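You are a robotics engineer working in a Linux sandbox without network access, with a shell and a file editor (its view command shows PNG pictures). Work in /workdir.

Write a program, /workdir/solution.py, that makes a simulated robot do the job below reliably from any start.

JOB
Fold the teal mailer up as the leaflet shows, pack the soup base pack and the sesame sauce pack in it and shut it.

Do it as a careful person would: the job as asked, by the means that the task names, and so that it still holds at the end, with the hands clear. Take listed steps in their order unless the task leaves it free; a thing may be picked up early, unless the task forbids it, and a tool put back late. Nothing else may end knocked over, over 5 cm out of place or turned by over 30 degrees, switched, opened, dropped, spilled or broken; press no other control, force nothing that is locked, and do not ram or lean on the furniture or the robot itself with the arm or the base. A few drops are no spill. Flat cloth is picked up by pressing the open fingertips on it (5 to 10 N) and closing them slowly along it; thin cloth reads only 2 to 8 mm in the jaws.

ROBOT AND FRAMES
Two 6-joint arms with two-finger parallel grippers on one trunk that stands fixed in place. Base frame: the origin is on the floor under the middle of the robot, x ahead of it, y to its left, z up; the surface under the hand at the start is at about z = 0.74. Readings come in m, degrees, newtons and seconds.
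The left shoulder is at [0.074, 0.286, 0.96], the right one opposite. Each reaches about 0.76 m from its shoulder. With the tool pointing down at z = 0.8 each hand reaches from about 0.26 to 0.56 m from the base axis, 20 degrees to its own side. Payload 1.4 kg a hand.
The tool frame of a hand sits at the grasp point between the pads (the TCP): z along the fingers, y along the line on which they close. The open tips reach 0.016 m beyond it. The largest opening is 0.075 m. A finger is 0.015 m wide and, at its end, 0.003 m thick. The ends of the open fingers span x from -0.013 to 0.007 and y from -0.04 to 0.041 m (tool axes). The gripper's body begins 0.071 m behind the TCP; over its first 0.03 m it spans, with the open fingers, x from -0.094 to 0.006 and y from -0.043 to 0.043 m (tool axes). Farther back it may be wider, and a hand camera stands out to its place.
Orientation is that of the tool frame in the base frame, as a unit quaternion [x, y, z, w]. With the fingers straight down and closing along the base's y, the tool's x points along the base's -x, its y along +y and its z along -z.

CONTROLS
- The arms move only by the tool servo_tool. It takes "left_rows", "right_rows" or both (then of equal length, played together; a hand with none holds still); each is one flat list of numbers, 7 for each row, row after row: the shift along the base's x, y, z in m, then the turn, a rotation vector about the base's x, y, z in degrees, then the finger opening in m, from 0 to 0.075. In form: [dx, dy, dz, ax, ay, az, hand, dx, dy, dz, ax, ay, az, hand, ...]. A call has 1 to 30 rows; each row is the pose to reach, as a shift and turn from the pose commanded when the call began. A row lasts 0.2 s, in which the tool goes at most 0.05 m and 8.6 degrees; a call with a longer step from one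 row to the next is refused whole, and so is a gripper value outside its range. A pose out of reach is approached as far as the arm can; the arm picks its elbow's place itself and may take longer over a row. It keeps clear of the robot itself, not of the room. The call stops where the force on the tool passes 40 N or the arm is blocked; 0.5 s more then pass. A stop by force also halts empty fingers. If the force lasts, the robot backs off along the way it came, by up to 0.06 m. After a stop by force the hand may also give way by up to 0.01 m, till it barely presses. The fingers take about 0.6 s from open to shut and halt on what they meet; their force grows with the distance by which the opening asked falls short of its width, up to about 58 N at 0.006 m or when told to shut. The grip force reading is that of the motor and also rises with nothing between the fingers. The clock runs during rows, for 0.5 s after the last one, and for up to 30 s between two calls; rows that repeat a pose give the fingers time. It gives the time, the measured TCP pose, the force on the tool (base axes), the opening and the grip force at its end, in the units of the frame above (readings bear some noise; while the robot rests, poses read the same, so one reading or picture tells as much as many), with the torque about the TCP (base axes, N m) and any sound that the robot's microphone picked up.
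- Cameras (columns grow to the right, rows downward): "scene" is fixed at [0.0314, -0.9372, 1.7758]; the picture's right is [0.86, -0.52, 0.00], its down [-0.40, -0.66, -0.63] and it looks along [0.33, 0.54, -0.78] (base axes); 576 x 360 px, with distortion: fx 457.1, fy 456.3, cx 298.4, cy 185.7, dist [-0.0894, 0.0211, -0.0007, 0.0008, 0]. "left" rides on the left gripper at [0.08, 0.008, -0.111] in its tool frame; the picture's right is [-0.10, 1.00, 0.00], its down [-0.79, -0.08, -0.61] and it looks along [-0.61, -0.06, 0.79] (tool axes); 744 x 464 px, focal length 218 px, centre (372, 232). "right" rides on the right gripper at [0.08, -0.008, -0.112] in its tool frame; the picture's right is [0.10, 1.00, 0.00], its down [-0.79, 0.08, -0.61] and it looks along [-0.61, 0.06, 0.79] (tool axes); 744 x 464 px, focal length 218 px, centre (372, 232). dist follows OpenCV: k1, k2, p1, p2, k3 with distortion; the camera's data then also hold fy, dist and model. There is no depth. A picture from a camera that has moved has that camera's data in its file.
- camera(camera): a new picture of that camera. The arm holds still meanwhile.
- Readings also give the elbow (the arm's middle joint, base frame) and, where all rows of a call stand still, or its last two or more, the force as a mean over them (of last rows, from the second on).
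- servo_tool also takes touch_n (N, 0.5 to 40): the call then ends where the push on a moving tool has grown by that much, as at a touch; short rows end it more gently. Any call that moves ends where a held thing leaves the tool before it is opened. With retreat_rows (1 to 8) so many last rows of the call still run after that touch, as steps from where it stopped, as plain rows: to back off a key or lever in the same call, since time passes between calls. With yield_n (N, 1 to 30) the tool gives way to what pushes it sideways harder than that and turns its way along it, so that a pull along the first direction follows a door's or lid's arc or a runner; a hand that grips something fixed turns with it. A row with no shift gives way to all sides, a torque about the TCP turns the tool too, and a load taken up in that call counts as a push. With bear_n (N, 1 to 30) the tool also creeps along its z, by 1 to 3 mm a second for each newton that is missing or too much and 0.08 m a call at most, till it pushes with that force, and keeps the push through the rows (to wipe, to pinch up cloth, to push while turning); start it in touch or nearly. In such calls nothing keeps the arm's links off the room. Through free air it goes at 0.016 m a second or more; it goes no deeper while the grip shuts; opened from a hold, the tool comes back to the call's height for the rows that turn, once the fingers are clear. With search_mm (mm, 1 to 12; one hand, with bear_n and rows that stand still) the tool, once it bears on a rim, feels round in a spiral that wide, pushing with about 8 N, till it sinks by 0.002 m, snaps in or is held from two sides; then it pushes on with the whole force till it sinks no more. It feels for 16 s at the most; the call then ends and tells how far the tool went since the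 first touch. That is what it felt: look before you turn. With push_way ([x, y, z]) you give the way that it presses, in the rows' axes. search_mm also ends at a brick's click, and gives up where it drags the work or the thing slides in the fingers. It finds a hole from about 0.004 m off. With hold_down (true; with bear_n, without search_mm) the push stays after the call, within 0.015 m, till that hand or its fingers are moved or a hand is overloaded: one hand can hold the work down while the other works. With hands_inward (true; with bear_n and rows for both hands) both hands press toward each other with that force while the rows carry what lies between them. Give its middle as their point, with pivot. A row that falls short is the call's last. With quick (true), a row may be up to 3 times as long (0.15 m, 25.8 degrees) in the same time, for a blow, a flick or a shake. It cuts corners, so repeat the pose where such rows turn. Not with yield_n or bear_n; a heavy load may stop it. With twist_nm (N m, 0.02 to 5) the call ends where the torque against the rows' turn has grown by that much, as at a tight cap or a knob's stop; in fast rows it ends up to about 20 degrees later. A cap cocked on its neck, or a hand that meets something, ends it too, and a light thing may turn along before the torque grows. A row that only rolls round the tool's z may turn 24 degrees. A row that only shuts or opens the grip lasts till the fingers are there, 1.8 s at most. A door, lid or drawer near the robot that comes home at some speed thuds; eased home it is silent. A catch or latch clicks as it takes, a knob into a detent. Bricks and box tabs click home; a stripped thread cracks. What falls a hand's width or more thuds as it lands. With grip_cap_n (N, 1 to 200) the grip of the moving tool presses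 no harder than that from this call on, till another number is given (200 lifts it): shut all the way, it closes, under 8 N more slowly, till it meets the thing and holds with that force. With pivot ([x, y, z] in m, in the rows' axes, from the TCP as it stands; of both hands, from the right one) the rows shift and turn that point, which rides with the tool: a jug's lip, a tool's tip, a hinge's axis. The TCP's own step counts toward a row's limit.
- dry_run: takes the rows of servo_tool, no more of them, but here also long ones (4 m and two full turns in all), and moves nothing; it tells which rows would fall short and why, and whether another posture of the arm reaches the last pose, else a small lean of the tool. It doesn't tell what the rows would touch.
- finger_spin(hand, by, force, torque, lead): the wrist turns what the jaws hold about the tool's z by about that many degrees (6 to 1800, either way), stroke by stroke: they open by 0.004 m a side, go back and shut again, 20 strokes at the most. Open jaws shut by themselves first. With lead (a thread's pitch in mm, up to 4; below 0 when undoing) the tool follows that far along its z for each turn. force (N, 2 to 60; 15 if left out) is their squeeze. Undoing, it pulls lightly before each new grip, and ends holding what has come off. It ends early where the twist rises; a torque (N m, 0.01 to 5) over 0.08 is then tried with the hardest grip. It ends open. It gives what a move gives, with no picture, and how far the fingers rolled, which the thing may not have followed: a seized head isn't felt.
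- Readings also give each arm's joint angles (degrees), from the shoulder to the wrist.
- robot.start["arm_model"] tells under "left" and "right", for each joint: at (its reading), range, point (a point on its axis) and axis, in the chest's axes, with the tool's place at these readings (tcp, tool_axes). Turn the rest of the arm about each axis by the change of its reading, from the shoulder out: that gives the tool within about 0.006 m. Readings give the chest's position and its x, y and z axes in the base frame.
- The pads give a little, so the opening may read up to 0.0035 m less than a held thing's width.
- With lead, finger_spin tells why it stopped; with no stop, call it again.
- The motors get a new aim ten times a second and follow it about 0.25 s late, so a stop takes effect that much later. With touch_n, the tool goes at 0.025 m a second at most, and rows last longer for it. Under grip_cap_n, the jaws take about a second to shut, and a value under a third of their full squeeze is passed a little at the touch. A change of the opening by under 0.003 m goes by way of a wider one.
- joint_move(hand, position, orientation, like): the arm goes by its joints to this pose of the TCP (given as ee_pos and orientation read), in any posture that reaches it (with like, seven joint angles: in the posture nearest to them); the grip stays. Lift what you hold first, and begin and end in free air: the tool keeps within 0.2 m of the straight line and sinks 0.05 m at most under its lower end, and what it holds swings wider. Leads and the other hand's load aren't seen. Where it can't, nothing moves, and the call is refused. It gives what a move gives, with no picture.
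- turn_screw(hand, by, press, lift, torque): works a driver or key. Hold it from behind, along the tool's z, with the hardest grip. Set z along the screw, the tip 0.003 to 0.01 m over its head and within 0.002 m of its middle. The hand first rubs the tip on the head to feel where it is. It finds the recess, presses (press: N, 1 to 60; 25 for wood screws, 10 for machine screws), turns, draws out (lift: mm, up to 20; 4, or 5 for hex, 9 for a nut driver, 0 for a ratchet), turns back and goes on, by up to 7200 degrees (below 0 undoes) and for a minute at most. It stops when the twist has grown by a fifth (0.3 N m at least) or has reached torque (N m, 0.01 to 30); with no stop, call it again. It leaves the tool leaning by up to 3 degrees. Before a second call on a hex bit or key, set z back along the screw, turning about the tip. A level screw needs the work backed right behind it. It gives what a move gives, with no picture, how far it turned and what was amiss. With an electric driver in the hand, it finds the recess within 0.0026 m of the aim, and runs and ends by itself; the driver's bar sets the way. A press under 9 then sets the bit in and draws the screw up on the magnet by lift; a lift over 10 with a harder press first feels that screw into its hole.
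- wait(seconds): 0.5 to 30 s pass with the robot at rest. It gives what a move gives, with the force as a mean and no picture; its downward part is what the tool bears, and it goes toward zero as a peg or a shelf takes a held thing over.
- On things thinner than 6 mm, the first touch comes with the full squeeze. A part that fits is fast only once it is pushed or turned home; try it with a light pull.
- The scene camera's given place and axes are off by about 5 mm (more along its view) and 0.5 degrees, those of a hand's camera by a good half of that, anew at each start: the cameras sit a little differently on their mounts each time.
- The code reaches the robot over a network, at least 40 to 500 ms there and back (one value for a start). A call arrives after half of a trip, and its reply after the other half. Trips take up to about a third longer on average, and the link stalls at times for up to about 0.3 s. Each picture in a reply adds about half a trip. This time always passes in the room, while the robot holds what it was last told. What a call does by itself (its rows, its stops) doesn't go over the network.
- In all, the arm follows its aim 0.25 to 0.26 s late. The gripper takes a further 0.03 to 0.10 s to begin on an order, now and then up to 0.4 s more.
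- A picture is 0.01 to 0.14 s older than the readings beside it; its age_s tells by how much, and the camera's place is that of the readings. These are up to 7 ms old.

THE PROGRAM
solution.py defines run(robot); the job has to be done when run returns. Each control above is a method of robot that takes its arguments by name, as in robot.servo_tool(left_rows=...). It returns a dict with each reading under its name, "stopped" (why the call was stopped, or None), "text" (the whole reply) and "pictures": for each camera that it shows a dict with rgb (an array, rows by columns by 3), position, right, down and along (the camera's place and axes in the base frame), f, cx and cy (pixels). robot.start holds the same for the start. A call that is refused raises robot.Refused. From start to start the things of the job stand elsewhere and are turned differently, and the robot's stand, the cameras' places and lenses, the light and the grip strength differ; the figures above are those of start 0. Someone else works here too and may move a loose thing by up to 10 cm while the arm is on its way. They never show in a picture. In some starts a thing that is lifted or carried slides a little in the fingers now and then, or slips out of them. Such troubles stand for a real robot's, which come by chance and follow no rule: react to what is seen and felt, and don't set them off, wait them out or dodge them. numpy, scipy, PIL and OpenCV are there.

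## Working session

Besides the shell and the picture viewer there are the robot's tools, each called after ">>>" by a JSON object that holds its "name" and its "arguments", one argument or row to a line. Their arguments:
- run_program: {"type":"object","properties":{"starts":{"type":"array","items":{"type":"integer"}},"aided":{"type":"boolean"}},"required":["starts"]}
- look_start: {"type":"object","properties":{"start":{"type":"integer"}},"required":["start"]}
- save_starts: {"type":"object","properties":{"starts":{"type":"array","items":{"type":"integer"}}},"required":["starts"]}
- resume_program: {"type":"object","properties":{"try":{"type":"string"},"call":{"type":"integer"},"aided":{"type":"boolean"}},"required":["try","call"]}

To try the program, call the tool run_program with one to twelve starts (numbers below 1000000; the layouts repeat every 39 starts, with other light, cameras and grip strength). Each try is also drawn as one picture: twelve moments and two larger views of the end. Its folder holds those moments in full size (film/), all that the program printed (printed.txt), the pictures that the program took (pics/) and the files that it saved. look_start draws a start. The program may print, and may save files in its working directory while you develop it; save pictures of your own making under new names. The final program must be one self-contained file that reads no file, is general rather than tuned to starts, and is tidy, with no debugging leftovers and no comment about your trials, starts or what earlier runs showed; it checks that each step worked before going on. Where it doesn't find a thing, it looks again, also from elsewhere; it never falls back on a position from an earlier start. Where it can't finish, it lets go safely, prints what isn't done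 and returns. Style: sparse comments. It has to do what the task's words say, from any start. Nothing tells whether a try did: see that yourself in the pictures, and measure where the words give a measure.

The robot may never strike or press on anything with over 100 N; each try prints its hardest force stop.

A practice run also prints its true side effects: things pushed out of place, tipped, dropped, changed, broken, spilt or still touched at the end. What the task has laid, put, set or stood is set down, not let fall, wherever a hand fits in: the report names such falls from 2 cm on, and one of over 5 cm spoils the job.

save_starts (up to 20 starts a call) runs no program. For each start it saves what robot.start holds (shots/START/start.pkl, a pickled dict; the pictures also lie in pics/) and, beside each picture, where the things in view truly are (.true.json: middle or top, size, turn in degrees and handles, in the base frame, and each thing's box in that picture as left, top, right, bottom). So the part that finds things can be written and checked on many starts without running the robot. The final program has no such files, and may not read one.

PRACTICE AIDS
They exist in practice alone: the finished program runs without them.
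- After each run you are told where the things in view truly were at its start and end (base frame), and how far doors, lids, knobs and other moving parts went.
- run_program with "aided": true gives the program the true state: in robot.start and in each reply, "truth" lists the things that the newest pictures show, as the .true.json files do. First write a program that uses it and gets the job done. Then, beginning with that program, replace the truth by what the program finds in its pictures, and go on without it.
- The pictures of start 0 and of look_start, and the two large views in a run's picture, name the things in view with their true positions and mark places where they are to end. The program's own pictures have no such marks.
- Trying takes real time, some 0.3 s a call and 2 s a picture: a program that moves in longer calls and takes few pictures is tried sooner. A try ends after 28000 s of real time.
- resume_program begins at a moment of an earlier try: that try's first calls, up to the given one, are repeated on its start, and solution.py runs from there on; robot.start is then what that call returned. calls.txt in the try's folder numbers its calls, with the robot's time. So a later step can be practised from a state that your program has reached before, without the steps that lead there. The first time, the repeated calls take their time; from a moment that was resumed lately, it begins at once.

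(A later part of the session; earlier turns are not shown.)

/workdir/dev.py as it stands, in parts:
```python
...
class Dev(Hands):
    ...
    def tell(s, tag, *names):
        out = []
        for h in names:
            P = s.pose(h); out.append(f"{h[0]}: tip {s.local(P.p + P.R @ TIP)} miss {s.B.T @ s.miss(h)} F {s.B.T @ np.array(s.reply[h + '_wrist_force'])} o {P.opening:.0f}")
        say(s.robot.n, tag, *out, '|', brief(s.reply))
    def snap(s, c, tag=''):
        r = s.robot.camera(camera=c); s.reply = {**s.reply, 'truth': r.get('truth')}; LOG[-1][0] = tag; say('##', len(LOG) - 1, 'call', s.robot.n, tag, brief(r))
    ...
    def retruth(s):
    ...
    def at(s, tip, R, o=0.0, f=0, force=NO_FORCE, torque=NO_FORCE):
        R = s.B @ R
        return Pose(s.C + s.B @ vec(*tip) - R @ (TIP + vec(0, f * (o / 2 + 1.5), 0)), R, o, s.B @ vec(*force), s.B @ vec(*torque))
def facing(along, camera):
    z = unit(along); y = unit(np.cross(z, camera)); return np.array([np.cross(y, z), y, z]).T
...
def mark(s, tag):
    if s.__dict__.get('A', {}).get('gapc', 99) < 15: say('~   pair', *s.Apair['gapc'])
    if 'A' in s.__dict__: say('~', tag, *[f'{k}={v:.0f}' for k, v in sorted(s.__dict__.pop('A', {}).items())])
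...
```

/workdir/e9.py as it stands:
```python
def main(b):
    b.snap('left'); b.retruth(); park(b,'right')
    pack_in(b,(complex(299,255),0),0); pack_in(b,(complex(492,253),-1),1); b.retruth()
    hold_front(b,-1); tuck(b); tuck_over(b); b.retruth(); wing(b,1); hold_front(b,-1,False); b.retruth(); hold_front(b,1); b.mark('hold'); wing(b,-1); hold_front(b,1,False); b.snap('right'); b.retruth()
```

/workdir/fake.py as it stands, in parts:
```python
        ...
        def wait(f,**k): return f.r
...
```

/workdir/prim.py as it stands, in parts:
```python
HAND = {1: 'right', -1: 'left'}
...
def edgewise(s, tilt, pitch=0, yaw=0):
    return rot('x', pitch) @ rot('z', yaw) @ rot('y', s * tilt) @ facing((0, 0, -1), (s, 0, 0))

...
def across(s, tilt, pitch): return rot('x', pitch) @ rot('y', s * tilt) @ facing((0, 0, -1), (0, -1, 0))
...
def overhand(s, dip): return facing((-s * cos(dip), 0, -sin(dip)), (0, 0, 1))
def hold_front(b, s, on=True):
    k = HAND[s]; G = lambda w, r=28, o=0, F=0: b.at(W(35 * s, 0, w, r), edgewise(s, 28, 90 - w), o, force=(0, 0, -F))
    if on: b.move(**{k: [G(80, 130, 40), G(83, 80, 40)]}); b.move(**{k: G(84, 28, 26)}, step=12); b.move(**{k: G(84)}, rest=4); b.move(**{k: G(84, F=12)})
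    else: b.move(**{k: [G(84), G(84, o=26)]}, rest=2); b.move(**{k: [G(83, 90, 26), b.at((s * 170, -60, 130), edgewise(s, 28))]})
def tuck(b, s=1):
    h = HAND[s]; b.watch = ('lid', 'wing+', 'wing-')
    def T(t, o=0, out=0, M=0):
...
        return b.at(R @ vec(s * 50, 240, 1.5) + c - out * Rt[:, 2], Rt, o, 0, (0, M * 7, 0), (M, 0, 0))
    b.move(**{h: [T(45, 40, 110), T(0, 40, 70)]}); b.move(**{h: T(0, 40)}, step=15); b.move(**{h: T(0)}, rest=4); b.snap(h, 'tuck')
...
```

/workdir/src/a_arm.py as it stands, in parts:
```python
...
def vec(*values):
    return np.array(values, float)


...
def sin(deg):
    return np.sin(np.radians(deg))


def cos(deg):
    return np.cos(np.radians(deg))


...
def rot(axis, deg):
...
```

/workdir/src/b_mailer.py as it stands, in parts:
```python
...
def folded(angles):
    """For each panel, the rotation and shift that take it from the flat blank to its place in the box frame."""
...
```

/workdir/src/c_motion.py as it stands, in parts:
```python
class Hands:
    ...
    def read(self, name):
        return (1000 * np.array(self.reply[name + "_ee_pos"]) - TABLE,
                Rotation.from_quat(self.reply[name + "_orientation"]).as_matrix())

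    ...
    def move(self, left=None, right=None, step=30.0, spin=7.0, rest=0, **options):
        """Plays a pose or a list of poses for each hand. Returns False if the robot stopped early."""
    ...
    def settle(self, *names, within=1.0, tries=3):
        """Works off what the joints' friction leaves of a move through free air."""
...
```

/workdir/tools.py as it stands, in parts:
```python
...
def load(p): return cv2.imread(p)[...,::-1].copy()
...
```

```bash
cd /workdir && cat prim.py e9.py mk.py ll
```

```text
HAND = {1: 'right', -1: 'left'}
def capped(b, h, P):
    arm = b.arms[h]; off = np.linalg.norm(arm.chain(arm.aim(P))[0] - arm.chain(arm.joints(P))[0])
    return P._replace(force=P.force * min(1, 88 / off))
def pin(b, h, xy, R, f=(0, 0, -8), o=0):
    P = capped(b, h, b.at((*xy, 5), R, o, force=f)); say('~ pin force', b.B.T @ P.force)
    b.move(**{h: [b.at((*xy, 30), R, o)]}); b.move(**{h: [b.at((*xy, 8), R, o), P]}, step=12)
def unpin(b, h, up=30):
    g = b.goal[h]._replace(force=NO_FORCE); b.move(**{h: [g, g._replace(p=g.p + vec(0, 0, up))]})
def pry(b, h, edge, out, length, upto, R, o=60, push=9):
    out = vec(*out, 0); edge = vec(*edge, 0); Z = vec(0, 0, 1)
    A = lambda d, z, fi=0, fz=0: b.at(edge + out * (d + 1.5) + Z * z, R, o, np.sign(R[:, 1] @ out), -fi * out + fz * Z)
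    b.move(**{h: [A(10, 40)]}); b.move(**{h: [A(5, 7)]}, step=15); b.settle(h)
    b.move(**{h: [A(4, 1, 0, -1.5), A(0, 1, 2, -2), A(0, 1, push, -3)]}, step=3, rest=1); b.tell('push', h)
    arc = lambda a: A(length * (cos(a) - 1), 1 + length * sin(a), push * cos(a) + 2 * sin(a), -push * sin(a) + min(a / 10, 2) * cos(a))
    b.move(**{h: [arc(a) for a in range(5, upto + 1, 5)]}, step=6); b.tell('arc', h)
    g = arc(upto)._replace(force=NO_FORCE)
    b.move(**{h: [g, A(12, length * sin(upto))]}, step=15); b.tell('off', h)
def slack(b, h, path): return min(b.arms[h].slack(b.arms[h].aim(P)) for P in path)
def choose(b, h, build, options, need=4):
    for o in options:
        if slack(b, h, build(o)) > need: say('~ chose', o); return o
    raise Failed('no option')
def sideways(s, tilt, ahead):
    return facing((-s * sin(tilt) * cos(ahead), sin(tilt) * sin(ahead), -cos(tilt)), (-s * sin(ahead), -cos(ahead), 0))
def edgewise(s, tilt, pitch=0, yaw=0):
    return rot('x', pitch) @ rot('z', yaw) @ rot('y', s * tilt) @ facing((0, 0, -1), (s, 0, 0))

def fake(b): return type(b.robot.r).__name__ == 'Fake'
def park(b, h, z=190):
    s = SIDE[h]; b.move(**{h: Pose(vec(300, 350 * s, z), rot('z', -60 * s) @ DOWN, b.goal[h].opening)})
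def upright(h, z):
    d = z - complex(60, 300 * SIDE[h]); lean = np.interp(abs(d), (400, 550), (0, 24))
    return rot('z', np.angle(d, deg=True)) @ rot('y', -lean) @ rot('z', -90 * SIDE[h]) @ DOWN
def tip_at(z, height, R, o=0, force=NO_FORCE): return Pose(vec(z.real, z.imag, height) - R @ TIP, R, o, vec(*force))
def shove(b, z, e, move):
    track = z + e * move[2]; h = 'left' if track.imag.mean() > 0 else 'right'
    park(b, HAND[SIDE[h]])
    A = lambda z, hh, f=NO_FORCE: tip_at(z, hh, upright(h, z), force=f)
    b.move(**{h: [A(track[0], 60)]}); b.move(**{h: [A(track[0], 6), A(track[0], 0, (0, 0, -2))]}, step=15)
    v = np.gradient(track); v *= 1.5 / abs(v)
    b.move(**{h: [A(p, 0, (f.real, f.imag, -2)) for p, f in zip(track[1:], v[1:])]}, step=8)
    b.move(**{h: [A(track[-1] - 3 * v[-1], 1), A(track[-1] - 3 * v[-1], 60)]})
def packs(b):
    T = {t['name']: t for t in b.reply['truth']}
    return [(complex(*T[n]['centre'][:2]) * 1000, T[n]['yaw']) for n in ('soup base pack', 'sesame sauce pack') if n in T]
def rect(z, yaw): return z + spin(yaw) * np.array([45 + 26j, -45 + 26j, -45 - 26j, 45 - 26j])
def carry(b, h, a, c):
    def R(z, yaw):
        rad = np.angle(z - complex(60, 300 * SIDE[h]), deg=True); return rot('z', rad + wrap(yaw - rad, 180)) @ rot('y', -5) @ DOWN
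    A = lambda p, hh, o: tip_at(p[0], hh, R(*p), o)
    b.move(**{h: [A(a, 60, 75)]}); b.move(**{h: A(a, 5, 75)}, step=15); b.settle(h)
    b.move(**{h: A(a, 5, 0)}, rest=5, grip_cap_n=12); say('grip', b.opening(h), b.reply[h + '_wrist_force'])
    b.move(**{h: [A(a, 50, 0), A(c, 50, 0)]}); b.tell('carried', h); b.move(**{h: A(c, 5, 0)}, step=10); b.move(**{h: A(c, 5, 75)}, rest=3, grip_cap_n=200); b.move(**{h: A(c, 60, 75)})
def ang(b, n):
    T = {t['name'][12:]: t for t in b.reply.get('truth') or []}
    return T[n]['now'] if n in T else 0
def face(b, p, R, o, force=NO_FORCE, deep=0):
    """The inner face of the finger on the -y side touches p."""
    f = -np.sign(R[1, 1]); return b.at(p + 1.5 * f * R[:, 1] + deep * R[:, 2], R, o, f, force)
def W(X, a, w, r, off=0): return vec(X, WALL_Y, 1.5) + rot('x', -a) @ (vec(0, -103, 0) + rot('x', -w) @ vec(0, -r, -off))
def w1(b):
    h = 'left'; X = -45; E = FRONT_EDGE; RH = edgewise(1, 15, -14)
    A = lambda p, pitch=5, o=66, force=NO_FORCE, tilt=0, deep=0: face(b, p, edgewise(-1, tilt, pitch), o, force, deep)
    b.move(left=A(vec(X, -125, 50)), right=b.at((X + 10, 98, 80), RH))
    pin(b, 'right', (X + 10, 98), RH, (0, -1, -18)); b.mark('pin')
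    def arc(a, P=6, F=1.6, r=58.2, dz=0, dn=0):
        R = rot('z', np.interp(a, (9, 12), (5, -4))) @ edgewise(-1, np.interp(a, (3, 9, 25, 44), (-6, 22, 22, 10)), 5 + .3 * a)
        return face(b, W(X, a, 0, r, 0.5) + vec(0, 0, dz) + 5 * R[:, 0], R, 66, rot('x', -a) @ vec(0, P, min(a / 8, F) - dn))
    for P in (6, 6, 6):
        b.move(left=[arc(0, 0, r=70, dz=40), arc(0, 0, r=63, dz=6)], step=15); b.settle(h)
        b.move(left=[arc(0, 0, r=62, dn=1.5), arc(0, 2, dn=2), arc(0, P, dn=2.5)], step=3, rest=1)
        b.move(left=[arc(a) for a in (3, 5, 7, 9, 12, 16, 20, 26, 32, 38, 44)]); b.tell('arc', h); b.mark('pry')
        b.move(left=[arc(32), arc(24, 4, .8), arc(18, 3, .3), arc(16, 0, 0), arc(16, 0, 0, 72)], step=20); b.snap('left', 'off'); b.retruth()
        if ang(b, 'back wall') > 6 or fake(b): break
    U = lambda a, r=58.2, f=NO_FORCE, o=60: A(W(X, a, 0, r, 1.5), np.interp(a, (12, 30), (22, 30)), o, rot('x', -a) @ f, 0, 28)
    b.move(left=[U(13, 72), U(13, 60), U(13, 58.2, vec(0, 3, 0))], step=15); b.tell('under', h)
    b.move(left=[U(a, 58.2, vec(0, np.interp(a, (17, 55), (2.5, .3)), 1.3)) for a in (18, 24, 32, 40, 50, 60)], step=12); b.tell('raised', h)
    b.move(left=U(60, o=0, f=vec(0, 0, 1.3)), rest=4); b.tell('pinched', h); b.snap('left', 'pinched'); b.mark('pinch')
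    unpin(b, 'right', 30); b.move(right=[b.at((40, 130, 60), RH), b.at((200, 150, 110), RH)]); park(b, 'right'); b.tell('free', h)
    G = lambda a, ab, F: A(W(X, a, ab - a, 58.2, 0), 90 - ab, 0, force=rot('x', -a) @ vec(0, 0, -F), deep=28)
    b.move(left=[G(*g) for g in ((48, 66, 0), (34, 74, 2), (17, 84, 3), (0, 95, 3))], step=10); b.tell('down', h); b.mark('down')
    b.move(left=G(0, 110, 3), step=10); b.reply = b.robot.wait(seconds=20); b.tell('held', h)
    b.move(left=[A(W(X, 0, 80, 58.2), 10, 0, deep=28), A(W(X, 0, 65, 58.2), 25, 0, deep=28)]); g = b.goal[h]._replace(opening=40)
    b.move(left=g, rest=2); b.move(left=g._replace(p=g.p - 50 * g.R[:, 2])); b.snap('left', 'released'); b.retruth(); park(b, h); b.mark('release')
def w2(b, w0=60, goal=(370, -40, -95)):
    h = 'right'; X = 20
    G = lambda w, r=28, o=0, F=0: b.at(W(X, 0, w, r), edgewise(1, 0, 90 - w), o, force=(0, 0, -F))
    b.move(right=[G(80, 130, 40), G(w0 + 5, 80, 40)]); b.move(right=G(w0 + 5, 28, 26), step=12); b.settle(h); b.move(right=G(w0 + 5), rest=4); b.snap(h, 'pinch'); b.mark('pinch')
    for w in (90, 120, 142):
        b.move(right=[G(a, F=2.5) for a in np.linspace(w - 20 if w < 145 else w, w, 3)], step=10); b.tell(f'lean {w}', h)
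    b.reply = b.robot.wait(seconds=25); b.tell('held', h); b.mark('lean')
    b.move(right=[G(120, F=1.5), G(100, F=.5), G(85)]); b.tell('back', h); b.retruth()
    b.place(goal); b.move(right=G(85), step=15, spin=4); b.tell('turned', h)
    b.move(right=G(85, o=30), rest=2); b.move(right=G(85, 110, 30)); b.snap(h, 'released'); b.retruth(); b.mark('turn')
def w3(b):
    a0 = ang(b, 'back wall') or 24
    h = 'right'; RH = edgewise(-1, 30)
    b.move(left=b.at((-190, 25, 80), RH)); pin(b, 'left', (-190, 25), RH, (0, 0, -14))
    def G(a, x=48, off=7, F=0):
        n = rot('x', a) @ vec(0, 0, 1); R = facing((-1, np.interp(a, (60, 130), (.3, -.1)), -.35), rot("x", np.clip(a, 75, 110)) @ vec(0, 0, 1))
        return b.at(spot('back', vec(x, 232, -off), {'back': a}), R, 0, force=F * n)
    b.move(right=[G(70, 200), G(a0, 150, 25), G(a0, 48, 25)]); b.tell('under', h); b.snap('left', 'under'); b.mark('under')
    for l in ((30, 40, 50, 60), (70, 80, 90, 100), (110, 120, 130, 140), (148,)):
        b.move(right=[G(a, F=1.1) for a in l], step=20); b.tell(f'push {l[-1]}', h)
    b.snap('scene', 'over'); b.reply = b.robot.wait(seconds=25); b.tell('held', h); b.mark('over')
    b.move(right=[G(a, F=1.1 * (a - 80) / 60) for a in (130, 115, 100, 85)] + [G(80, 48, 20), G(80, 170, 20)]); unpin(b, 'left', 60); b.snap('left', 'end'); b.retruth(); b.mark('off')
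def shift(b, goal):
    h = 'right'; G = lambda r=28, o=0: b.at(W(20, 0, 82, r), edgewise(1, 10, 8), o)
    b.move(right=[G(130, 40), G(80, 40)]); b.move(right=G(28, 30), step=12); b.move(right=G(), rest=4)
    b.place(goal); b.move(right=G(), step=15, spin=4); b.move(right=G(o=30), rest=2); b.move(right=G(110, 30)); b.snap(h, 'shifted'); b.retruth(); b.mark('shift')
def ears(b, s):
    h, k = HAND[s], HAND[-s]; RH = edgewise(-s, 20); R = edgewise(s, 42); Z = 17; Y = 54.5
    b.folds = dict(front=80, back=80); b.watch = ('lid', 'tuck', 'wing+', 'wing-', 'front', 'back')
    A = lambda x, y, o, f=NO_FORCE, z=Z: b.at((s * x, y, z), R, o, force=vec(*f) * (s, 1, 1))
    b.move(**{k: b.at((-s * 90, -8, 110), RH), h: A(160, 0, 75, z=110)}); b.move(**{k: b.at((-s * 45, -12, 70), RH)}); pin(b, k, (-s * 45, -12), RH, (0, 0, -18)); b.mark('pin')
    def rear(e, F=1.8, z=13, dx=0):
        return b.at((s * (EAR_X + 35 * cos(e) + 3 * sin(e) + dx), Y + 9 * cos(e) - 35 * sin(e), z), across(s, 56, 0), 0, force=(-s * F * sin(e), -F * cos(e), 0))
    b.move(**{h: [rear(-25, 0, 70, 45)]}); b.move(**{h: [rear(-25, 0, dx=35), rear(-25, 0)]}, step=15); b.tell('by', h)
    b.move(**{h: [rear(0, 0)] + [rear(e) for e in (15, 30, 45, 60, 75)]}, step=8); b.tell('one', h)
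    b.move(**{h: [rear(55, 1), rear(40, 0), rear(40, 0, 20, 50)]}, step=15); b.tell('off', h); b.mark('rear')
    def one(e, F=1.8, z=Z, dx=0):
        x, y = EAR_X + 46.6 * cos(e) - 8 + dx, Y + 3 - 46.6 * sin(e); o = np.interp(e, (0, 65), (46, 20))
        return b.at((s * x, -y, z), R, o, -np.sign(R[1, 1]), (-s * F * sin(e), F * cos(e), 0))
    b.move(**{h: [one(-15, 0, Z + 20, 50)]}); b.move(**{h: [one(-15, 0, Z, 30), one(-15, 0)]}, step=15); b.tell('by', h)
    b.move(**{h: [one(0, 0)] + [one(e) for e in (15, 30, 45, 60, 66)]}, step=8); b.tell('one', h)
    b.move(**{h: [one(50, 1), one(30, 0), one(20, 0), one(20, 0, Z, 30)]}, step=15); b.tell('off', h); b.mark('one')
    b.snap(h, 'ones')
    two = lambda e, F=0: A(EAR_X + 32 * cos(e) + 5, 0, min(75, 2 * (Y - 32 * sin(e)) - 3 + 6 * cos(e)), (-F, 0, 0))
    b.move(**{h: [A(150, 0, 75), two(20)]}, step=15)
    for l in (((40, 2), (60, 3), (80, 3.5)), ((100, 3.5), (120, 3)), ((135, 3), (144, 3))):
        b.move(**{h: [two(*a) for a in l]}, step=6); b.tell(f'two {l[-1]}', h)
    b.snap(h, 'over'); b.reply = b.robot.wait(seconds=10); b.tell('held', h)
    b.move(**{h: [two(120, 1.5), two(90, 0), A(150, 0, 45), A(150, 0, 45, z=90)]}, step=15); b.snap(h, 'ears'); b.mark('two')
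    unpin(b, k, 100); b.retruth()
def across(s, tilt, pitch): return rot('x', pitch) @ rot('y', s * tilt) @ facing((0, 0, -1), (0, -1, 0))
def nudge(b, s):
    h = HAND[s]
    G = lambda a, x=55, off=7: b.at(spot('back', vec(s * x, 232, -off), {'back': a}), facing((-s, .3, -.35), (0, -1, 0)), 0)
    b.move(**{h: [G(80, 200), G(60, 150, 15), G(60, 55, 15)]}); b.move(**{h: [G(70), G(80), G(93)]}, step=15); b.tell('nudged', h)
    b.move(**{h: [G(85), G(72)]}, step=6); b.move(**{h: [G(72, 170), G(85, 220)]}); b.snap(HAND[-s], 'nudged'); b.mark('nudge')
def side(b, s, first=True):
    h, k = HAND[s], HAND[-s]; X = -35 * s; Y = -31
    b.folds = dict(front=90, back=90); b.watch = ('lid', 'tuck', 'wing+', 'wing-', 'back')
    def G(w, r=28, o=0, up=0, F=NO_FORCE):
        p, R = (W(X, 0, w, r), edgewise(-s, 28, 90 - w)) if first else (vec(-s * 85, -26, r), across(-s, 0, 20))
        T = rot('y', -s * up); c = vec(-s * OUTER_X, 0, 0); return b.at(c + T @ (p - c), T @ R, o, force=F)
    def A(x, z, tilt, o=0, F=(0, 0), pitch=20, M=0):
        R = across(s, tilt, pitch); return b.at((s * x, Y, z), R, o, -s * np.sign(R[0, 1]), (s * F[0], 0, F[1]), (0, s * M, 0))
    b.move(**{k: [G(80, 130, 40), G(80, 80, 40)], h: A(245, 100, 45, pitch=12)}); b.move(**{k: G(80, 28, 30)}, step=12); b.settle(k); b.move(**{k: G(80)}, rest=4)
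    b.move(**{h: A(245, 60, 45, pitch=12)}); b.move(**{k: G(88, up=7, F=vec(0, 0, -1)), h: A(235, 8, 45, pitch=12)}, step=15); b.snap(h, 'tilted'); b.mark('lift')
    b.move(**{h: A(192, 8, 45, pitch=12)}, step=15)
    def P(t, p, F):
        r = np.interp(t, (30, 90), (190, 197))
        R, c = folded({'outer+': t, 'top+': p / 2, 'inner+': p / 2})['inner+']; q = R @ vec(r, 0, -2) + c; n = R[:, 2] * F
        return A(q[0], q[2], np.interp(p, (20, 90, 130, 160), (45, 15, 5, 1)), np.interp(p, (12, 60, 90, 115, 130, 145, 160), (0, 72, 68, 56, 46, 36, 25)), (min(n[0], 0), n[2] if p < 90 else np.interp(p, (90, 130), (-3, -4.5))), np.interp(t, (30, 90), (12, 20)))
    b.move(**{k: [G(90), G(90, F=vec(0, 0, -12))], h: [P(20, 8, 1.2), P(20, 8, 1.2)]}, step=10)
    b.move(**{h: [P(t, 12, 1.5) for t in range(30, 91, 10)]}, step=12); b.snap(k, 'up'); b.retruth(); b.mark('up')
    b.move(**{h: [P(90, p, 3.2) for p in (25, 40, 55, 70, 80)]}, step=6); b.tell('roll', h); b.mark('roll')
    L = lambda a, x=55, off=7: b.at(spot('back', vec(-s * x, 232, -off), {'back': a}), facing((s, .3, -.35), (0, -1, 0)), 0)
    b.move(**{k: [G(93), G(93, o=30)]}, rest=2); b.move(**{k: G(93, 110, 30)})
    b.move(**{k: [L(115, 160), L(100, 200), L(55, 160, 15), L(55, 55, 15)]}); b.mark('round'); b.move(**{k: [L(70), L(80), L(90)]}, step=15); b.snap(k, 'propped')
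    b.move(**{h: [P(90, p, 3) for p in (90, 100, 115, 130, 145, 160)]}, step=6); b.snap(h, 'roll'); b.tell('rolled', h); b.mark('roll')
    C = lambda t, F=0, M=0, o=0: b.at((s * 85, Y, 18), across(s, t, 20), o, 0, (0, 0, -F), (0, -s * M, 0))
    b.move(**{h: C(1, 2)}, rest=4, step=3); b.tell('shut', h)
    for t in (5, 0, 6):
        if b.opening(h) > 11: b.move(**{h: C(t)}, rest=2, spin=2); b.tell('rock', h)
    if not 7 < b.opening(h) < 11 and not fake(b): raise Failed('jam')
    done = 'click' in b.reply['text']
    b.move(**{h: C(0, 8)}, grip_cap_n=20); b.tell('down', h)
    for t, M in ((-3, .6), (-6, .9), (-9, 1.0), (-12, 1.2)):
        if done: break
        b.move(**{h: C(t, 10, M)}, spin=2); b.tell(f'tilt {t} f={b.reply[h + "_finger_force"]}', h)
        done = 'click' in b.reply['text']
    if not done and not fake(b): raise Failed('no click')
    b.mark('shut'); b.move(**{h: C(0)}); b.move(**{h: C(0, o=36)}, rest=3, grip_cap_n=200); b.move(**{h: A(63, 90, 0, 40)}); b.snap(h, 'off')
    b.move(**{k: [L(75), L(75, 170), L(100, 220), L(125, 170)], h: A(150, 120, 20, 40)})
    b.snap(k, 'free'); b.retruth()
def pack_in(b, a, level):
    h = 'left'; z, yaw = a; rad = np.angle(z - complex(60, 300), deg=True); R = rot('z', rad + wrap(yaw - rad, 180)) @ rot('y', -8) @ DOWN
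    b.folds = dict(front=85, back=89); b.watch = ('lid', 'tuck', 'wing+', 'wing-', 'back', 'front')
    b.move(left=tip_at(z, 120, R, 75)); b.move(left=tip_at(z, 50, R, 75)); b.move(left=tip_at(z, 5, R, 75), step=15); b.settle(h)
    b.move(left=tip_at(z, 5, R, 0), rest=5, grip_cap_n=12); say('grip', b.opening(h))
    D = lambda z, o=0, y=3: b.at((0, y, z), edgewise(-1, 8, 9), o); V = b.at((-190, -30, 100), edgewise(-1, 8, 6))
    b.move(left=[tip_at(z, 100, R), V, D(100, y=-25), D(75, y=-12)]); b.move(left=D(11 + 17 * level), step=10); b.tell('in', h)
    b.move(left=D(11 + 17 * level, 62), rest=3, grip_cap_n=200); b.move(left=[D(75, 62, -13), D(100, 62, -30), V._replace(opening=62)]); b.snap(h, 'packed'); b.mark('pack')
def overhand(s, dip): return facing((-s * cos(dip), 0, -sin(dip)), (0, 0, 1))
def hold_front(b, s, on=True):
    k = HAND[s]; G = lambda w, r=28, o=0, F=0: b.at(W(35 * s, 0, w, r), edgewise(s, 28, 90 - w), o, force=(0, 0, -F))
    if on: b.move(**{k: [G(80, 130, 40), G(83, 80, 40)]}); b.move(**{k: G(84, 28, 26)}, step=12); b.move(**{k: G(84)}, rest=4); b.move(**{k: G(84, F=12)})
    else: b.move(**{k: [G(84), G(84, o=26)]}, rest=2); b.move(**{k: [G(83, 90, 26), b.at((s * 170, -60, 130), edgewise(s, 28))]})
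def tuck(b, s=1):
    h = HAND[s]; b.watch = ('lid', 'wing+', 'wing-')
    def T(t, o=0, out=0, M=0):
        R, c = folded(dict(back=88, lid=2, tuck=t))['tuck']; Rt = rot("x", t) @ overhand(s, 27)
        return b.at(R @ vec(s * 50, 240, 1.5) + c - out * Rt[:, 2], Rt, o, 0, (0, M * 7, 0), (M, 0, 0))
    b.move(**{h: [T(45, 40, 110), T(0, 40, 70)]}); b.move(**{h: T(0, 40)}, step=15); b.move(**{h: T(0)}, rest=4); b.snap(h, 'tuck')
    b.move(**{h: [T(t, M=.2) for t in (15, 30, 45, 60, 71)]}, spin=5); b.snap(h, 'bent'); b.tell('bent', h)
    b.move(**{h: [T(55, M=.1), T(35), T(35, 30)]}, rest=2); b.move(**{h: T(35, 30, 70)}); b.snap(h, 'free'); b.mark('tuck')
def tuck_over(b, s=1):
    h = HAND[s]; R = edgewise(s, 25); b.watch = ('wing+', 'wing-')
    def T(t, F=0):
        Rt, c = folded(dict(back=88, lid=2, tuck=t))['tuck']; p = Rt @ vec(s * 30, 245, -1) + c
        return b.at(p, R, max(58 - p[1] + max(0, 110 - t) * .4, 0) - 3, -np.sign(R[1, 1]), (0, 0, -F))
    b.move(**{h: [b.at((s * 140, 0, 220), across(s, 20, 0), 50), b.at((s * 60, 40, 220), R, 50), T(20)]})
    for l in ((40, 55, 70), (90, 110), (130, 150), (165,)): b.move(**{h: [T(t, np.interp(t, (35, 75, 110, 165), (0, 5, 4.5, 1.5))) for t in l]}, step=6); b.tell(f'over {l[-1]}', h)
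    b.reply = b.robot.wait(seconds=10); b.move(**{h: [T(t) for t in (140, 110, 80, 50)] + [b.at((s * 140, 0, 220), across(s, 20, 0), 50)]}, step=15); b.snap(h, 'free'); b.mark('over')
def wing(b, s, upto=150):
    h = HAND[s]; R = overhand(s, 20); b.folds = dict(front=85, back=88, lid=2, tuck=100); b.watch = ('tuck',)
    def T(e, F=0, dx=0):
        Rt, c = folded({'back': 88, 'lid': 2, 'wing+': e})['wing+']; p = Rt @ vec(112, 168, -np.interp(e, (0, 90), (5, 1))) + c; n = Rt[:, 2] * F
        return b.at(p * (s, 1, 1) + (s * dx, 0, 0), R, np.clip(55 - p[1] + max(0, 115 - e) * .4, 0, 75) * min(1, max(e, 0) / 30), -np.sign(R[1, 1]), (s * n[0], min(n[1], 0), 0))
    b.move(**{h: [b.at((s * 190, 20, 150), rot('x', 50) @ R), T(-30, 0, 50)]}); b.move(**{h: T(-30)}, step=15)
    for l in ((0, 15, 30, 45), (60, 75, 90), (105, 120), (135, upto)): b.move(**{h: [T(e, 3 * (e > 0)) for e in l]}, step=6); b.tell(f'wing {l[-1]}', h)
    b.snap(h, 'over'); b.reply = b.robot.wait(seconds=10); b.move(**{h: [T(120, 1.5), T(90), T(80, 0, 70), b.at((s * 190, 0, 150), rot('x', 60) @ R)]}, step=15); b.snap(h, 'free'); b.mark('wing')
def main(b):
    b.snap('left'); b.retruth(); park(b,'right')
    pack_in(b,(complex(299,255),0),0); pack_in(b,(complex(492,253),-1),1); b.retruth()
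    hold_front(b,-1); tuck(b); tuck_over(b); b.retruth(); wing(b,1); hold_front(b,-1,False); b.retruth(); hold_front(b,1); b.mark('hold'); wing(b,-1); hold_front(b,1,False); b.snap('right'); b.retruth()
import sys,pickle,base64,glob
exp,s=sys.argv[1],int(sys.argv[2])
st=pickle.load(open('devcal.pkl','rb'))[s]
if len(sys.argv)>3:
    n=int(sys.argv[4]); C=[c for c in pickle.load(open(glob.glob(f'runs/{int(sys.argv[3]):03d}_*')[0]+'/calls.pkl','rb')) if c[0]<=n][-1]
    st.update(n=n,sent=C[1],goal=C[2],box=C[4],trim=C[5])
src=''.join(open(f).read() for f in ('src/a_arm.py','src/b_mailer.py','src/c_motion.py','src/e_room.py','dev.py','prim.py',exp))
open('solution.py','w').write(src+f"\nSTATE = pickle.loads(base64.b64decode({base64.b64encode(pickle.dumps(st))!r}))\n")
import fake; fake.check(s,C[3] if len(sys.argv)>3 else None)
#!/bin/sh
cd /workdir; cat $(ls -d runs/* | tail -1)/log.txt | sed -E 's/ +/ /g; s/\[ /[/g; s/ (liw|riw)=(9[5-9]|10[01])//g; s/ (low|row)=(89|90)//g; s/ (lwt|rwt)=(7[89]|8[0-5])//g; s/ (lbe|lfe|rbe|rfe)=(8[3-9]|90)//g'; [ $# -gt 0 ] && python3 show.py - "$@"; true
```

```bash
cd /workdir && ./ll | tail -60; cat fake.py lib.py show.py; python3 -c "
import json;d=json.load(open('shots/38/pics/000_scene.true.json'));print(json.dumps(d)[:5000])"
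```

```text
## 0 call 250 box=[372,-39,741],-96,0
box [371.7 -39. ] -96.1
grip 51.6
259 in l: tip [-0.4 0.8 11. ] miss [-0.4 -2.2 0. ] F [-1.5 -0.7 3.5] o 52 | box=[372,-39,741],-96,0 bw=88 fw=83
## 1 call 262 packed box=[372,-39,741],-96,0 bw=88 fw=82
grip 51.9
271 in l: tip [-1. -1.4 26.5] miss [-1. -4.4 -1.5] F [2.6 1.2 -0.6] o 52 | box=[372,-39,741],-96,0 bw=88 fw=82
## 2 call 274 packed box=[372,-39,741],-96,0 bw=88 fw=82
box [372. -39.] -95.8
## 3 call 282 tuck box=[371,-39,741],-96,0 bw=88 fw=83
## 4 call 284 bent box=[371,-39,742],-96,0 bw=88 fw=83 l=2 tf=70
284 bent r: tip [51.1 23.1 170.1] miss [1.1 -2.1 0.4] F [0.4 -0.1 0.2] o 2 | box=[371,-39,742],-96,0 bw=88 fw=83 l=2 tf=70
## 5 call 287 free box=[371,-39,741],-96,0 bw=88 fw=83 tf=34
289 over 70 r: tip [32.5 50.6 166.1] miss [2.5 2.8 -8.2] F [1.1 -0.8 0.9] o 50 | box=[371,-39,742],-96,0 bw=91 fw=83 l=12 tf=38
290 over 110 r: tip [32.2 39.5 157.3] miss [2.2 0.6 6.9] F [0.9 0.5 7.9] o 36 | box=[371,-39,741],-96,0 bw=91 fw=83 l=17 tf=34
291 over 150 r: tip [32.5 35.9 156.4] miss [2.5 -10. 25.5] F [3.1 -2.4 14.6] o 21 | box=[371,-39,741],-96,0 bw=91 fw=83 l=15 tf=34
292 over 165 r: tip [32.4 50.1 159.5] miss [2.4 0.1 32.7] F [4.7 -1.8 15.7] o 13 | box=[371,-39,741],-96,0 bw=90 fw=83 l=6 tf=34
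## 6 call 295 free box=[371,-38,741],-96,0 bw=91 fw=83 l=4
box [371.1 -38.2] -96.2
298 wing 45 r: tip [106.5 57.3 117.7] miss [1.6 -1.7 -0.3] F [2. 2. -0.6] o 51 | box=[371,-38,744],-96,3 bw=91 fw=86 l=10 rlw=16
299 wing 90 r: tip [82.9 49.6 121.9] miss [3.4 6.3 4. ] F [7.1 5.1 -2.4] o 46 | box=[371,-38,746],-96,6 bw=91 fw=89 l=12 rlw=30
300 wing 120 r: tip [66. 48.7 122.2] miss [4.3 8.7 4.2] F [4.5 3.8 1.7] o 32 | box=[371,-37,747],-96,6 bw=91 fw=90 l=11 rlw=20
301 wing 150 r: tip [49.9 50.5 122.3] miss [1.9 4.5 4.4] F [3.8 1.1 0.9] o 21 | box=[370,-37,747],-96,6 fw=90 l=7 rlw=21 tf=33
## 7 call 302 over box=[370,-37,747],-96,6 fw=90 l=7 rlw=21 tf=33
## 8 call 305 free box=[367,-38,748],-98,7 bw=91 fw=91 l=9 rlw=15
box [366.7 -37.7] -97.4
314 wing 45 l: tip [-105.6 57.3 114.3] miss [-0.7 -1.6 -3.6] F [-1.6 2. 0.1] o 51 | box=[365,-37,743],-98,2 bw=91 fw=86 l=9 llw=16
315 wing 90 l: tip [-85.9 50. 120.1] miss [-6.4 6.7 2.1] F [-5.1 2.7 -1.3] o 46 | box=[364,-38,746],-98,5 bw=91 fw=89 l=9 llw=29
316 wing 120 l: tip [-65.5 48.6 122.8] miss [-3.8 8.6 4.9] F [-2.7 3.3 0.5] o 33 | box=[364,-38,747],-99,6 bw=91 fw=90 l=12 llw=19
317 wing 150 l: tip [-52.7 50.1 122.2] miss [-4.8 4.2 4.2] F [-1.9 0.9 1. ] o 20 | box=[364,-38,747],-99,6 fw=90 l=7 llw=20 tf=33
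## 9 call 318 over box=[364,-38,747],-99,6 fw=90 l=7 llw=20 tf=33
## 10 call 321 free box=[362,-35,741],-96,0 bw=91 fw=84 l=4 llw=12 rlw=14
## 11 call 324 box=[363,-35,741],-97,0 llw=12 rlw=14 tf=33
box [363. -35.] -96.6
import pickle,os,glob,numpy as np,runpy
from scipy.spatial.transform import Rotation as Ro
def check(s,first=None):
    os.makedirs('/tmp/fk',exist_ok=True); os.chdir('/tmp/fk')
    if os.path.exists('log.txt'): os.remove('log.txt')
    G=runpy.run_path('/workdir/solution.py')
    S=pickle.load(open(f'/workdir/shots/{s}/start.pkl','rb'))
    class Fake:
        fake=True
        class Refused(Exception): pass
        def __init__(f):
            f.start=dict(S); f.start.update(first or {}); f.start['text']=''; f.start['stopped']=None; f.r=dict(f.start); f.cmd={}
            for h in ('left','right'):
                f.cmd[h]=G['STATE']['sent'][h] if 'sent' in G['STATE'] else (1000*np.array(f.r[h+'_ee_pos'])-G['TABLE'],Ro.from_quat(f.r[h+'_orientation']).as_matrix())
        def servo_tool(f,**k):
            f.r=dict(f.r)
            for h in ('left','right'):
                if h+'_rows' not in k: continue
                w=np.array(k[h+'_rows']).reshape(-1,7); p,R=f.cmd[h]
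                Rs=Ro.from_rotvec(np.r_[[[0,0,0]],w[:,3:6]],degrees=True)
                assert np.degrees((Rs[1:]*Rs[:-1].inv()).magnitude()).max()<8.6 and np.linalg.norm(np.diff(np.r_[[[0,0,0]],w[:,:3]],axis=0),axis=1).max()<0.05,'step too long'
                p,R=p+1000*w[-1,:3],Rs[-1].as_matrix()@R; f.cmd[h]=p,R
                f.r.update({h+'_ee_pos':(p+G['TABLE'])/1000,h+'_orientation':Ro.from_matrix(R).as_quat(),h+'_opening':w[-1,6],h+'_joint angles':np.insert(G['Arm'](h).solve(p,R),2,0)})
            return f.r
        def wait(f,**k): return f.r
        def camera(f,camera): return {'pictures':{camera:S['pictures'][camera]},'truth':f.r.get('truth')}
    G['run'](Fake())
    t=open('log.txt').read() if os.path.exists('log.txt') else ''
    os.chdir('/workdir')
    print(''.join(l+'\n' for l in t.split('\n') if l.startswith('~')),end='')
    print(t[t.index('EXC'):] if 'EXC' in t else 'fake ok')
import runpy
globals().update({k:v for k,v in runpy.run_path('/workdir/solution.py').items() if not k.startswith('__')})
class Bx(Dev):
    def __init__(s,box): s.place(box); s.arms={h:Arm(h) for h in SIDE}
import sys,glob
from tools import *
d=sorted(glob.glob('runs/*'))[-1] if len(sys.argv)<2 or sys.argv[1]=='-' else glob.glob(f'runs/{int(sys.argv[1]):03d}_*')[0]
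L=pickle.load(open(d+'/log.pkl','rb'))
idx=[int(a) for a in sys.argv[2:]] or range(len(L))
ims=[]
for i in [i for i in idx if i<len(L)] or [len(L)-1]:
    t,c,r=L[i][:3]; im=r['pictures'][c]['rgb']
    if c!='scene': im=im[::-1,::-1][104:,84:660]
    ims.append(lab(im,f'{i} {c} {t}'))
save('a',grid(ims,3 if len(ims)>4 else 2))
{"time_s": 0.0, "things": [{"name": "teal mailer", "centre": [0.376, -0.141, 0.741], "size": [0.176, 0.103, 0.003], "yaw": -92.0, "tilt": 0, "foot_top_z": [0.74, 0.743], "box": [309, 154, 373, 210]}, {"name": "soup base pack", "centre": [0.367, 0.159, 0.748], "size": [0.09, 0.052, 0.017], "yaw": 19.0, "tilt": 0, "foot_top_z": [0.74, 0.757], "box": [252, 229, 287, 259]}, {"name": "teal mailer inside", "top": [0.38, -0.141, 0.743], "size": [0.132, 0.076], "yaw": -92.0}, {"name": "sesame sauce pack", "centre": [0.517, 0.159, 0.748], "size": [0.09, 0.052, 0.017], "yaw": 48.0, "tilt": 0, "foot_top_z": [0.74, 0.757], "box": [222, 199, 253, 217]}, {"name": "teal mailer right front ear", "centre": [0.292, -0.245, 0.741], "handles": [[0.295, -0.262, 0.741]], "moves": "turns", "axis": [-1.0, 0.04, 0.0], "pivot": [0.291, -0.222, 0.741], "now": -0.0, "shut_open": [90.0, 0.0], "box": [373, 170, 392, 190]}, {"name": "teal mailer right outer wall", "centre": [0.371, -0.259, 0.741], "moves": "turns", "axis": [-1.0, 0.04, 0.0], "pivot": [0.372, -0.229, 0.741], "now": -0.0, "shut_open": [90.0, 0.0], "box": [352, 144, 388, 177]}, {"name": "teal mailer front wall", "centre": [0.295, -0.137, 0.741], "moves": "turns", "axis": [0.04, 1.0, 0.0], "pivot": [0.324, -0.139, 0.741], "now": 0.0, "shut_open": [90.0, 0.0], "box": [331, 178, 385, 224]}, {"name": "teal mailer right wall top", "centre": [0.37, -0.291, 0.741], "moves": "turns", "axis": [-1.0, 0.04, 0.0], "pivot": [0.37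, -0.288, 0.741], "now": -0.0, "shut_open": [90.0, 0.0], "box": [366, 144, 388, 166]}, {"name": "teal mailer right inner wall", "centre": [0.368, -0.323, 0.741], "handles": [[0.367, -0.345, 0.741]], "moves": "turns", "axis": [-1.0, 0.04, 0.0], "pivot": [0.369, -0.295, 0.741], "now": -0.0, "shut_open": [90.0, 0.0], "box": [367, 137, 400, 165]}, {"name": "teal mailer right back ear", "centre": [0.451, -0.251, 0.741], "handles": [[0.446, -0.268, 0.741]], "moves": "turns", "axis": [-1.0, 0.04, 0.0], "pivot": [0.454, -0.229, 0.741], "now": 0.0, "shut_open": [90.0, 0.0], "box": [340, 139, 356, 154]}, {"name": "teal mailer back wall", "centre": [0.457, -0.144, 0.741], "moves": "turns", "axis": [-0.04, -1.0, 0.0], "pivot": [0.427, -0.143, 0.741], "now": -0.0, "shut_open": [90.0, 0.0], "box": [298, 142, 351, 186]}, {"name": "teal mailer left front ear", "centre": [0.301, -0.03, 0.741], "handles": [[0.305, -0.013, 0.741]], "moves": "turns", "axis": [1.0, -0.04, 0.0], "pivot": [0.297, -0.052, 0.741], "now": -0.0, "shut_open": [90.0, 0.0], "box": [321, 210, 343, 229]}, {"name": "teal mailer left outer wall", "centre": [0.381, -0.023, 0.741], "moves": "turns", "axis": [1.0, -0.04, 0.0], "pivot": [0.379, -0.052, 0.741], "now": -0.0, "shut_open": [90.0, 0.0], "box": [294, 187, 330, 222]}, {"name": "teal mailer right lid wing", "centre": [0.532, -0.246, 0.741], "handles": [[0.542, -0.266, 0.741]], "moves": "turns", "axis": [-1.0, 0.04, 0.0], "pivot": [0.531, -0.224, 0.741], "now": 0.0, "shut_open": [90.0, 0.0], "box": [319, 119, 340, 143]}, {"name": "teal mailer left back ear", "centre": [0.46, -0.036, 0.741], "handles": [[0.456, -0.019, 0.741]], "moves": "turns", "axis": [1.0, -0.04, 0.0], "pivot": [0.461, -0.059, 0.741], "now": 0.0, "shut_open": [90.0, 0.0], "box": [290, 173, 309, 193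]}, {"name": "teal mailer lid", "centre": [0.536, -0.147, 0.741], "moves": "turns", "axis": [-0.04, -1.0, 0.0], "pivot": [0.486, -0.145, 0.741], "now": -0.0, "shut_open": [90.0, 0.0], "box": [281, 123, 337, 171]}]}
```

View /workdir/v/a.png

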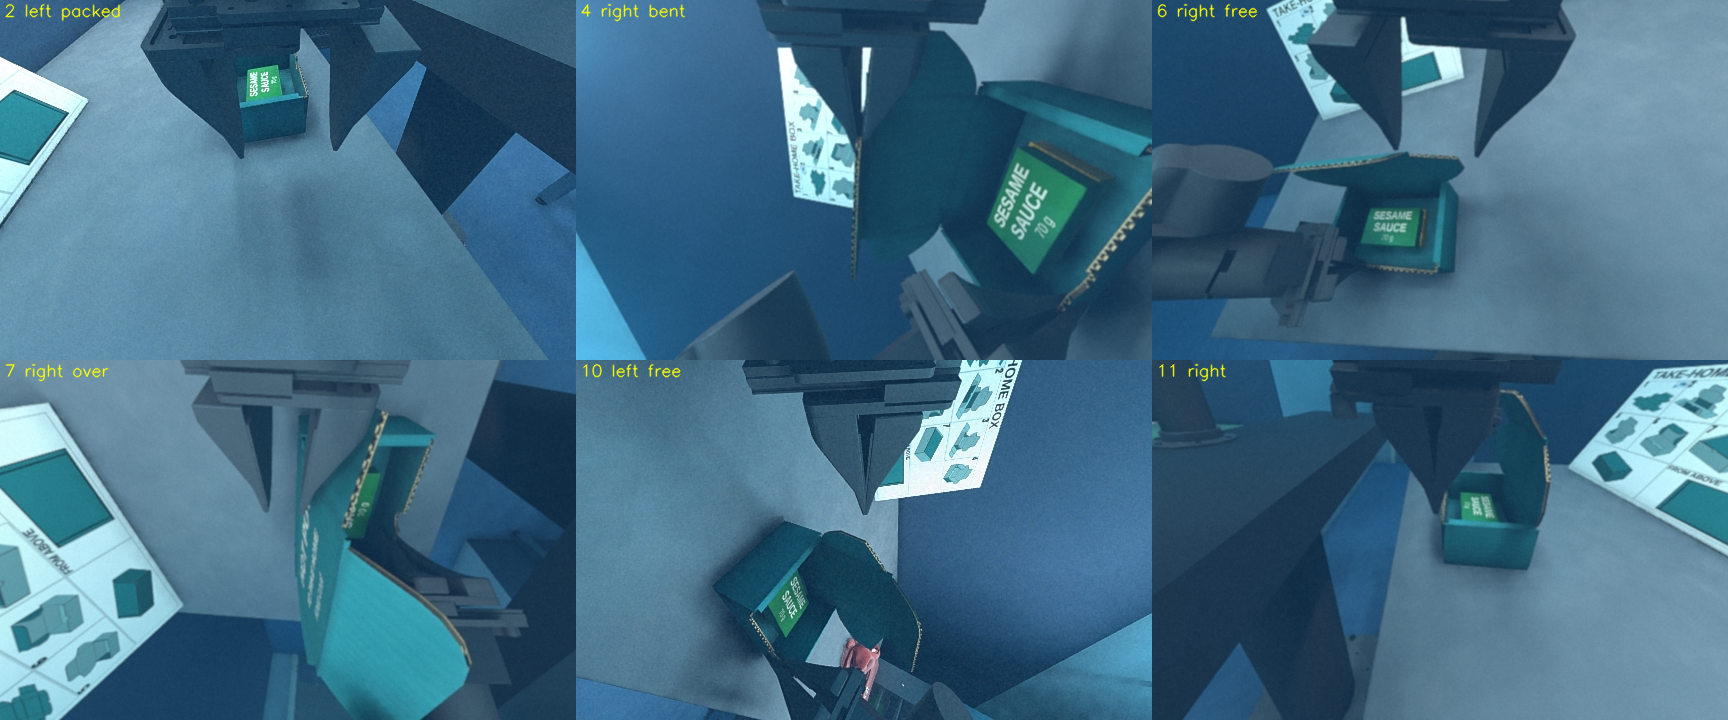

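```bash
cd /workdir && python3 - <<'E'
s=open('prim.py').read()
s=s[:s.index('def tuck(b, s=1):')]
s+='''def tuck(b, s=1):
    h = HAND[s]; b.folds = dict(front=85, back=88, lid=2); b.watch = ('lid', 'wing+', 'wing-')
    def T(t, o=None, out=0, M=0, lag=0):
        R, c = folded(dict(back=88, lid=2, tuck=t))['tuck']; d = np.interp(t, (10, 50), (27, 12))
        Rt = facing((-s * cos(d), 0, -sin(d)), rot('x', t + lag) @ vec(0, 0, 1))
        return b.at(R @ vec(s * 50, 245, 1.5) + c - out * Rt[:, 2], Rt, np.interp(t, (0, 60), (3, 7)) if o is None else o, 0, (0, M * 7, 0), (M, 0, 0))
    b.move(**{h: [T(45, 40, 110), T(0, 40, 70)]}); b.move(**{h: T(0, 40)}, step=15); b.settle(h); b.move(**{h: T(0)}, rest=4); b.snap(h, 'tuck')
    for l in ((15, 30, 45, 60), (75, 90), (105, 120)):
        b.move(**{h: [T(t, M=.2, lag=min(10, t / 6)) for t in l]}, spin=5); b.tell('bent', h)
    b.snap(h, 'bent'); b.reply = b.robot.wait(seconds=5)
    b.move(**{h: [T(90, M=.1), T(65), T(65, 24)]}, rest=2); b.move(**{h: T(65, 24, 70)}); b.snap(h, 'free'); b.mark('tuck')
def tuck_over(b, s=1):
    h = HAND[s]; R = edgewise(s, 25); b.watch = ('wing+', 'wing-')
    def T(t, F=0):
        Rt, c = folded(dict(back=90, lid=np.interp(t, (90, 120), (5, 0)), tuck=t))['tuck']; p = Rt @ vec(s * 20, 245, -1) + c
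        return b.at(p, R, max(55 - p[1] + max(0, 115 - t) * .4, 0) - 3, -np.sign(R[1, 1]), (0, 0, -F))
    b.move(**{h: [b.at((s * 140, 0, 220), across(s, 20, 0), 50), b.at((s * 60, 40, 220), R, 50), T(35)]})
    for l in ((50, 70, 90), (100, 110), (130, 150), (165,), (175,)): b.move(**{h: [T(t, np.interp(t, (60, 110, 135, 165), (0, 4.5, 4, 1.5))) for t in l]}, step=6); b.tell(f'over {l[-1]} f={b.reply[h + "_finger_force"]}', h)
    b.snap(h, 'over'); b.reply = b.robot.wait(seconds=10); b.move(**{h: [T(t) for t in (140, 110, 80, 50)] + [b.at((s * 140, 0, 220), across(s, 20, 0), 50)]}, step=15); b.snap(h, 'free'); b.mark('over')
def both(f): return {HAND[s]: f(s) for s in (1, -1)}
def wings(b):
    b.folds = dict(front=85, back=88, lid=2, tuck=100); b.watch = ('tuck',)
    def T(s, e, o=0, out=0, M=0):
        Rt, c = folded({'back': 89, 'wing+': e})['wing+']; R = rot('z', -s * e) @ edgewise(s, 62)
        return b.at((Rt @ vec(103, 166, 1.5) + c) * (s, 1, 1) - out * R[:, 2], R, o, torque=(0, 0, -s * M))
    b.move(**both(lambda s: [T(s, 0, 40, 90)])); b.move(**both(lambda s: T(s, 0, 40)), step=15); b.move(**both(lambda s: T(s, 0)), rest=4); b.snap('left', 'wings')
    b.move(**both(lambda s: [T(s, e, M=.13) for e in (20, 40, 60, 80)]), spin=5); b.tell('bent', 'left', 'right'); b.reply = b.robot.wait(seconds=5)
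    b.move(**both(lambda s: [T(s, 60, M=.06), T(s, 40), T(s, 40, 24)]), rest=2); b.move(**both(lambda s: [T(s, 40, 24, 60), T(s, 10, 24, 100)])); b.snap('left', 'free'); b.retruth(); b.mark('wings')
def wings_over(b):
    def T(s, e, F=0, dx=0):
        R = overhand(s, 20); Rt, c = folded({'back': 90, 'wing+': e})['wing+']; p = Rt @ vec(112, 165, -np.interp(e, (0, 90), (5, 1))) + c
        return b.at(p * (s, 1, 1) + (s * dx, 0, 0), R, 52 - p[1] + max(0, 115 - e) * .3, -np.sign(R[1, 1]), (-s * F * sin(e), 0, 0))
    b.move(**both(lambda s: [b.at((s * 180, 20, 150), rot('x', 80) @ overhand(s, 20)) if 0 else b.at((s * 180, 20, 150), across(s, 60, 0)), T(s, 20, 0, 50)])); b.move(**both(lambda s: T(s, 20)), step=15)
    for l in ((35, 50), (65, 80), (90, 105), (120, 135), (150, 165), (175,)):
        b.move(**both(lambda s: [T(s, e, np.interp(e, (38, 80), (0, 3.7))) for e in l]), step=6); b.tell(f'wing {l[-1]}', 'left', 'right')
    b.snap('left', 'over'); b.reply = b.robot.wait(seconds=10)
    b.move(**both(lambda s: [T(s, 130, 1.5), T(s, 95), T(s, 90, 0, 70), b.at((s * 190, 0, 170), across(s, 50, 0))]), step=15); b.snap('left', 'free'); b.retruth(); b.mark('wing')
'''
open('prim.py','w').write(s)
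open('e9.py','w').write('''def main(b):
    b.snap('left'); b.retruth()
    hold_front(b,-1); tuck(b); tuck_over(b); hold_front(b,-1,False); b.retruth(); wings(b); wings_over(b); b.snap('scene')
''')
E
python3 mk.py e9.py 38 56 274
```

```text
EXC
File "/workdir/solution.py", line 758, in main
hold_front(b,-1); tuck(b); tuck_over(b); hold_front(b,-1,False); b.retruth(); wings(b); wings_over(b); b.snap('scene')
File "/workdir/solution.py", line 725, in tuck
b.move(**{h: [T(45, 40, 110), T(0, 40, 70)]}); b.move(**{h: T(0, 40)}, step=15); b.settle(h); b.move(**{h: T(0)}, rest=4); b.snap(h, 'tuck')
File "/workdir/solution.py", line 277, in move
raise Failed(f"the {name} hand cannot reach {np.round(pose.p)} {np.round(q)}")
<run_path>.Failed: the right hand cannot reach [ 327. -307.  198.] [ -8.  26.  88.  88.  70. -43.]
```

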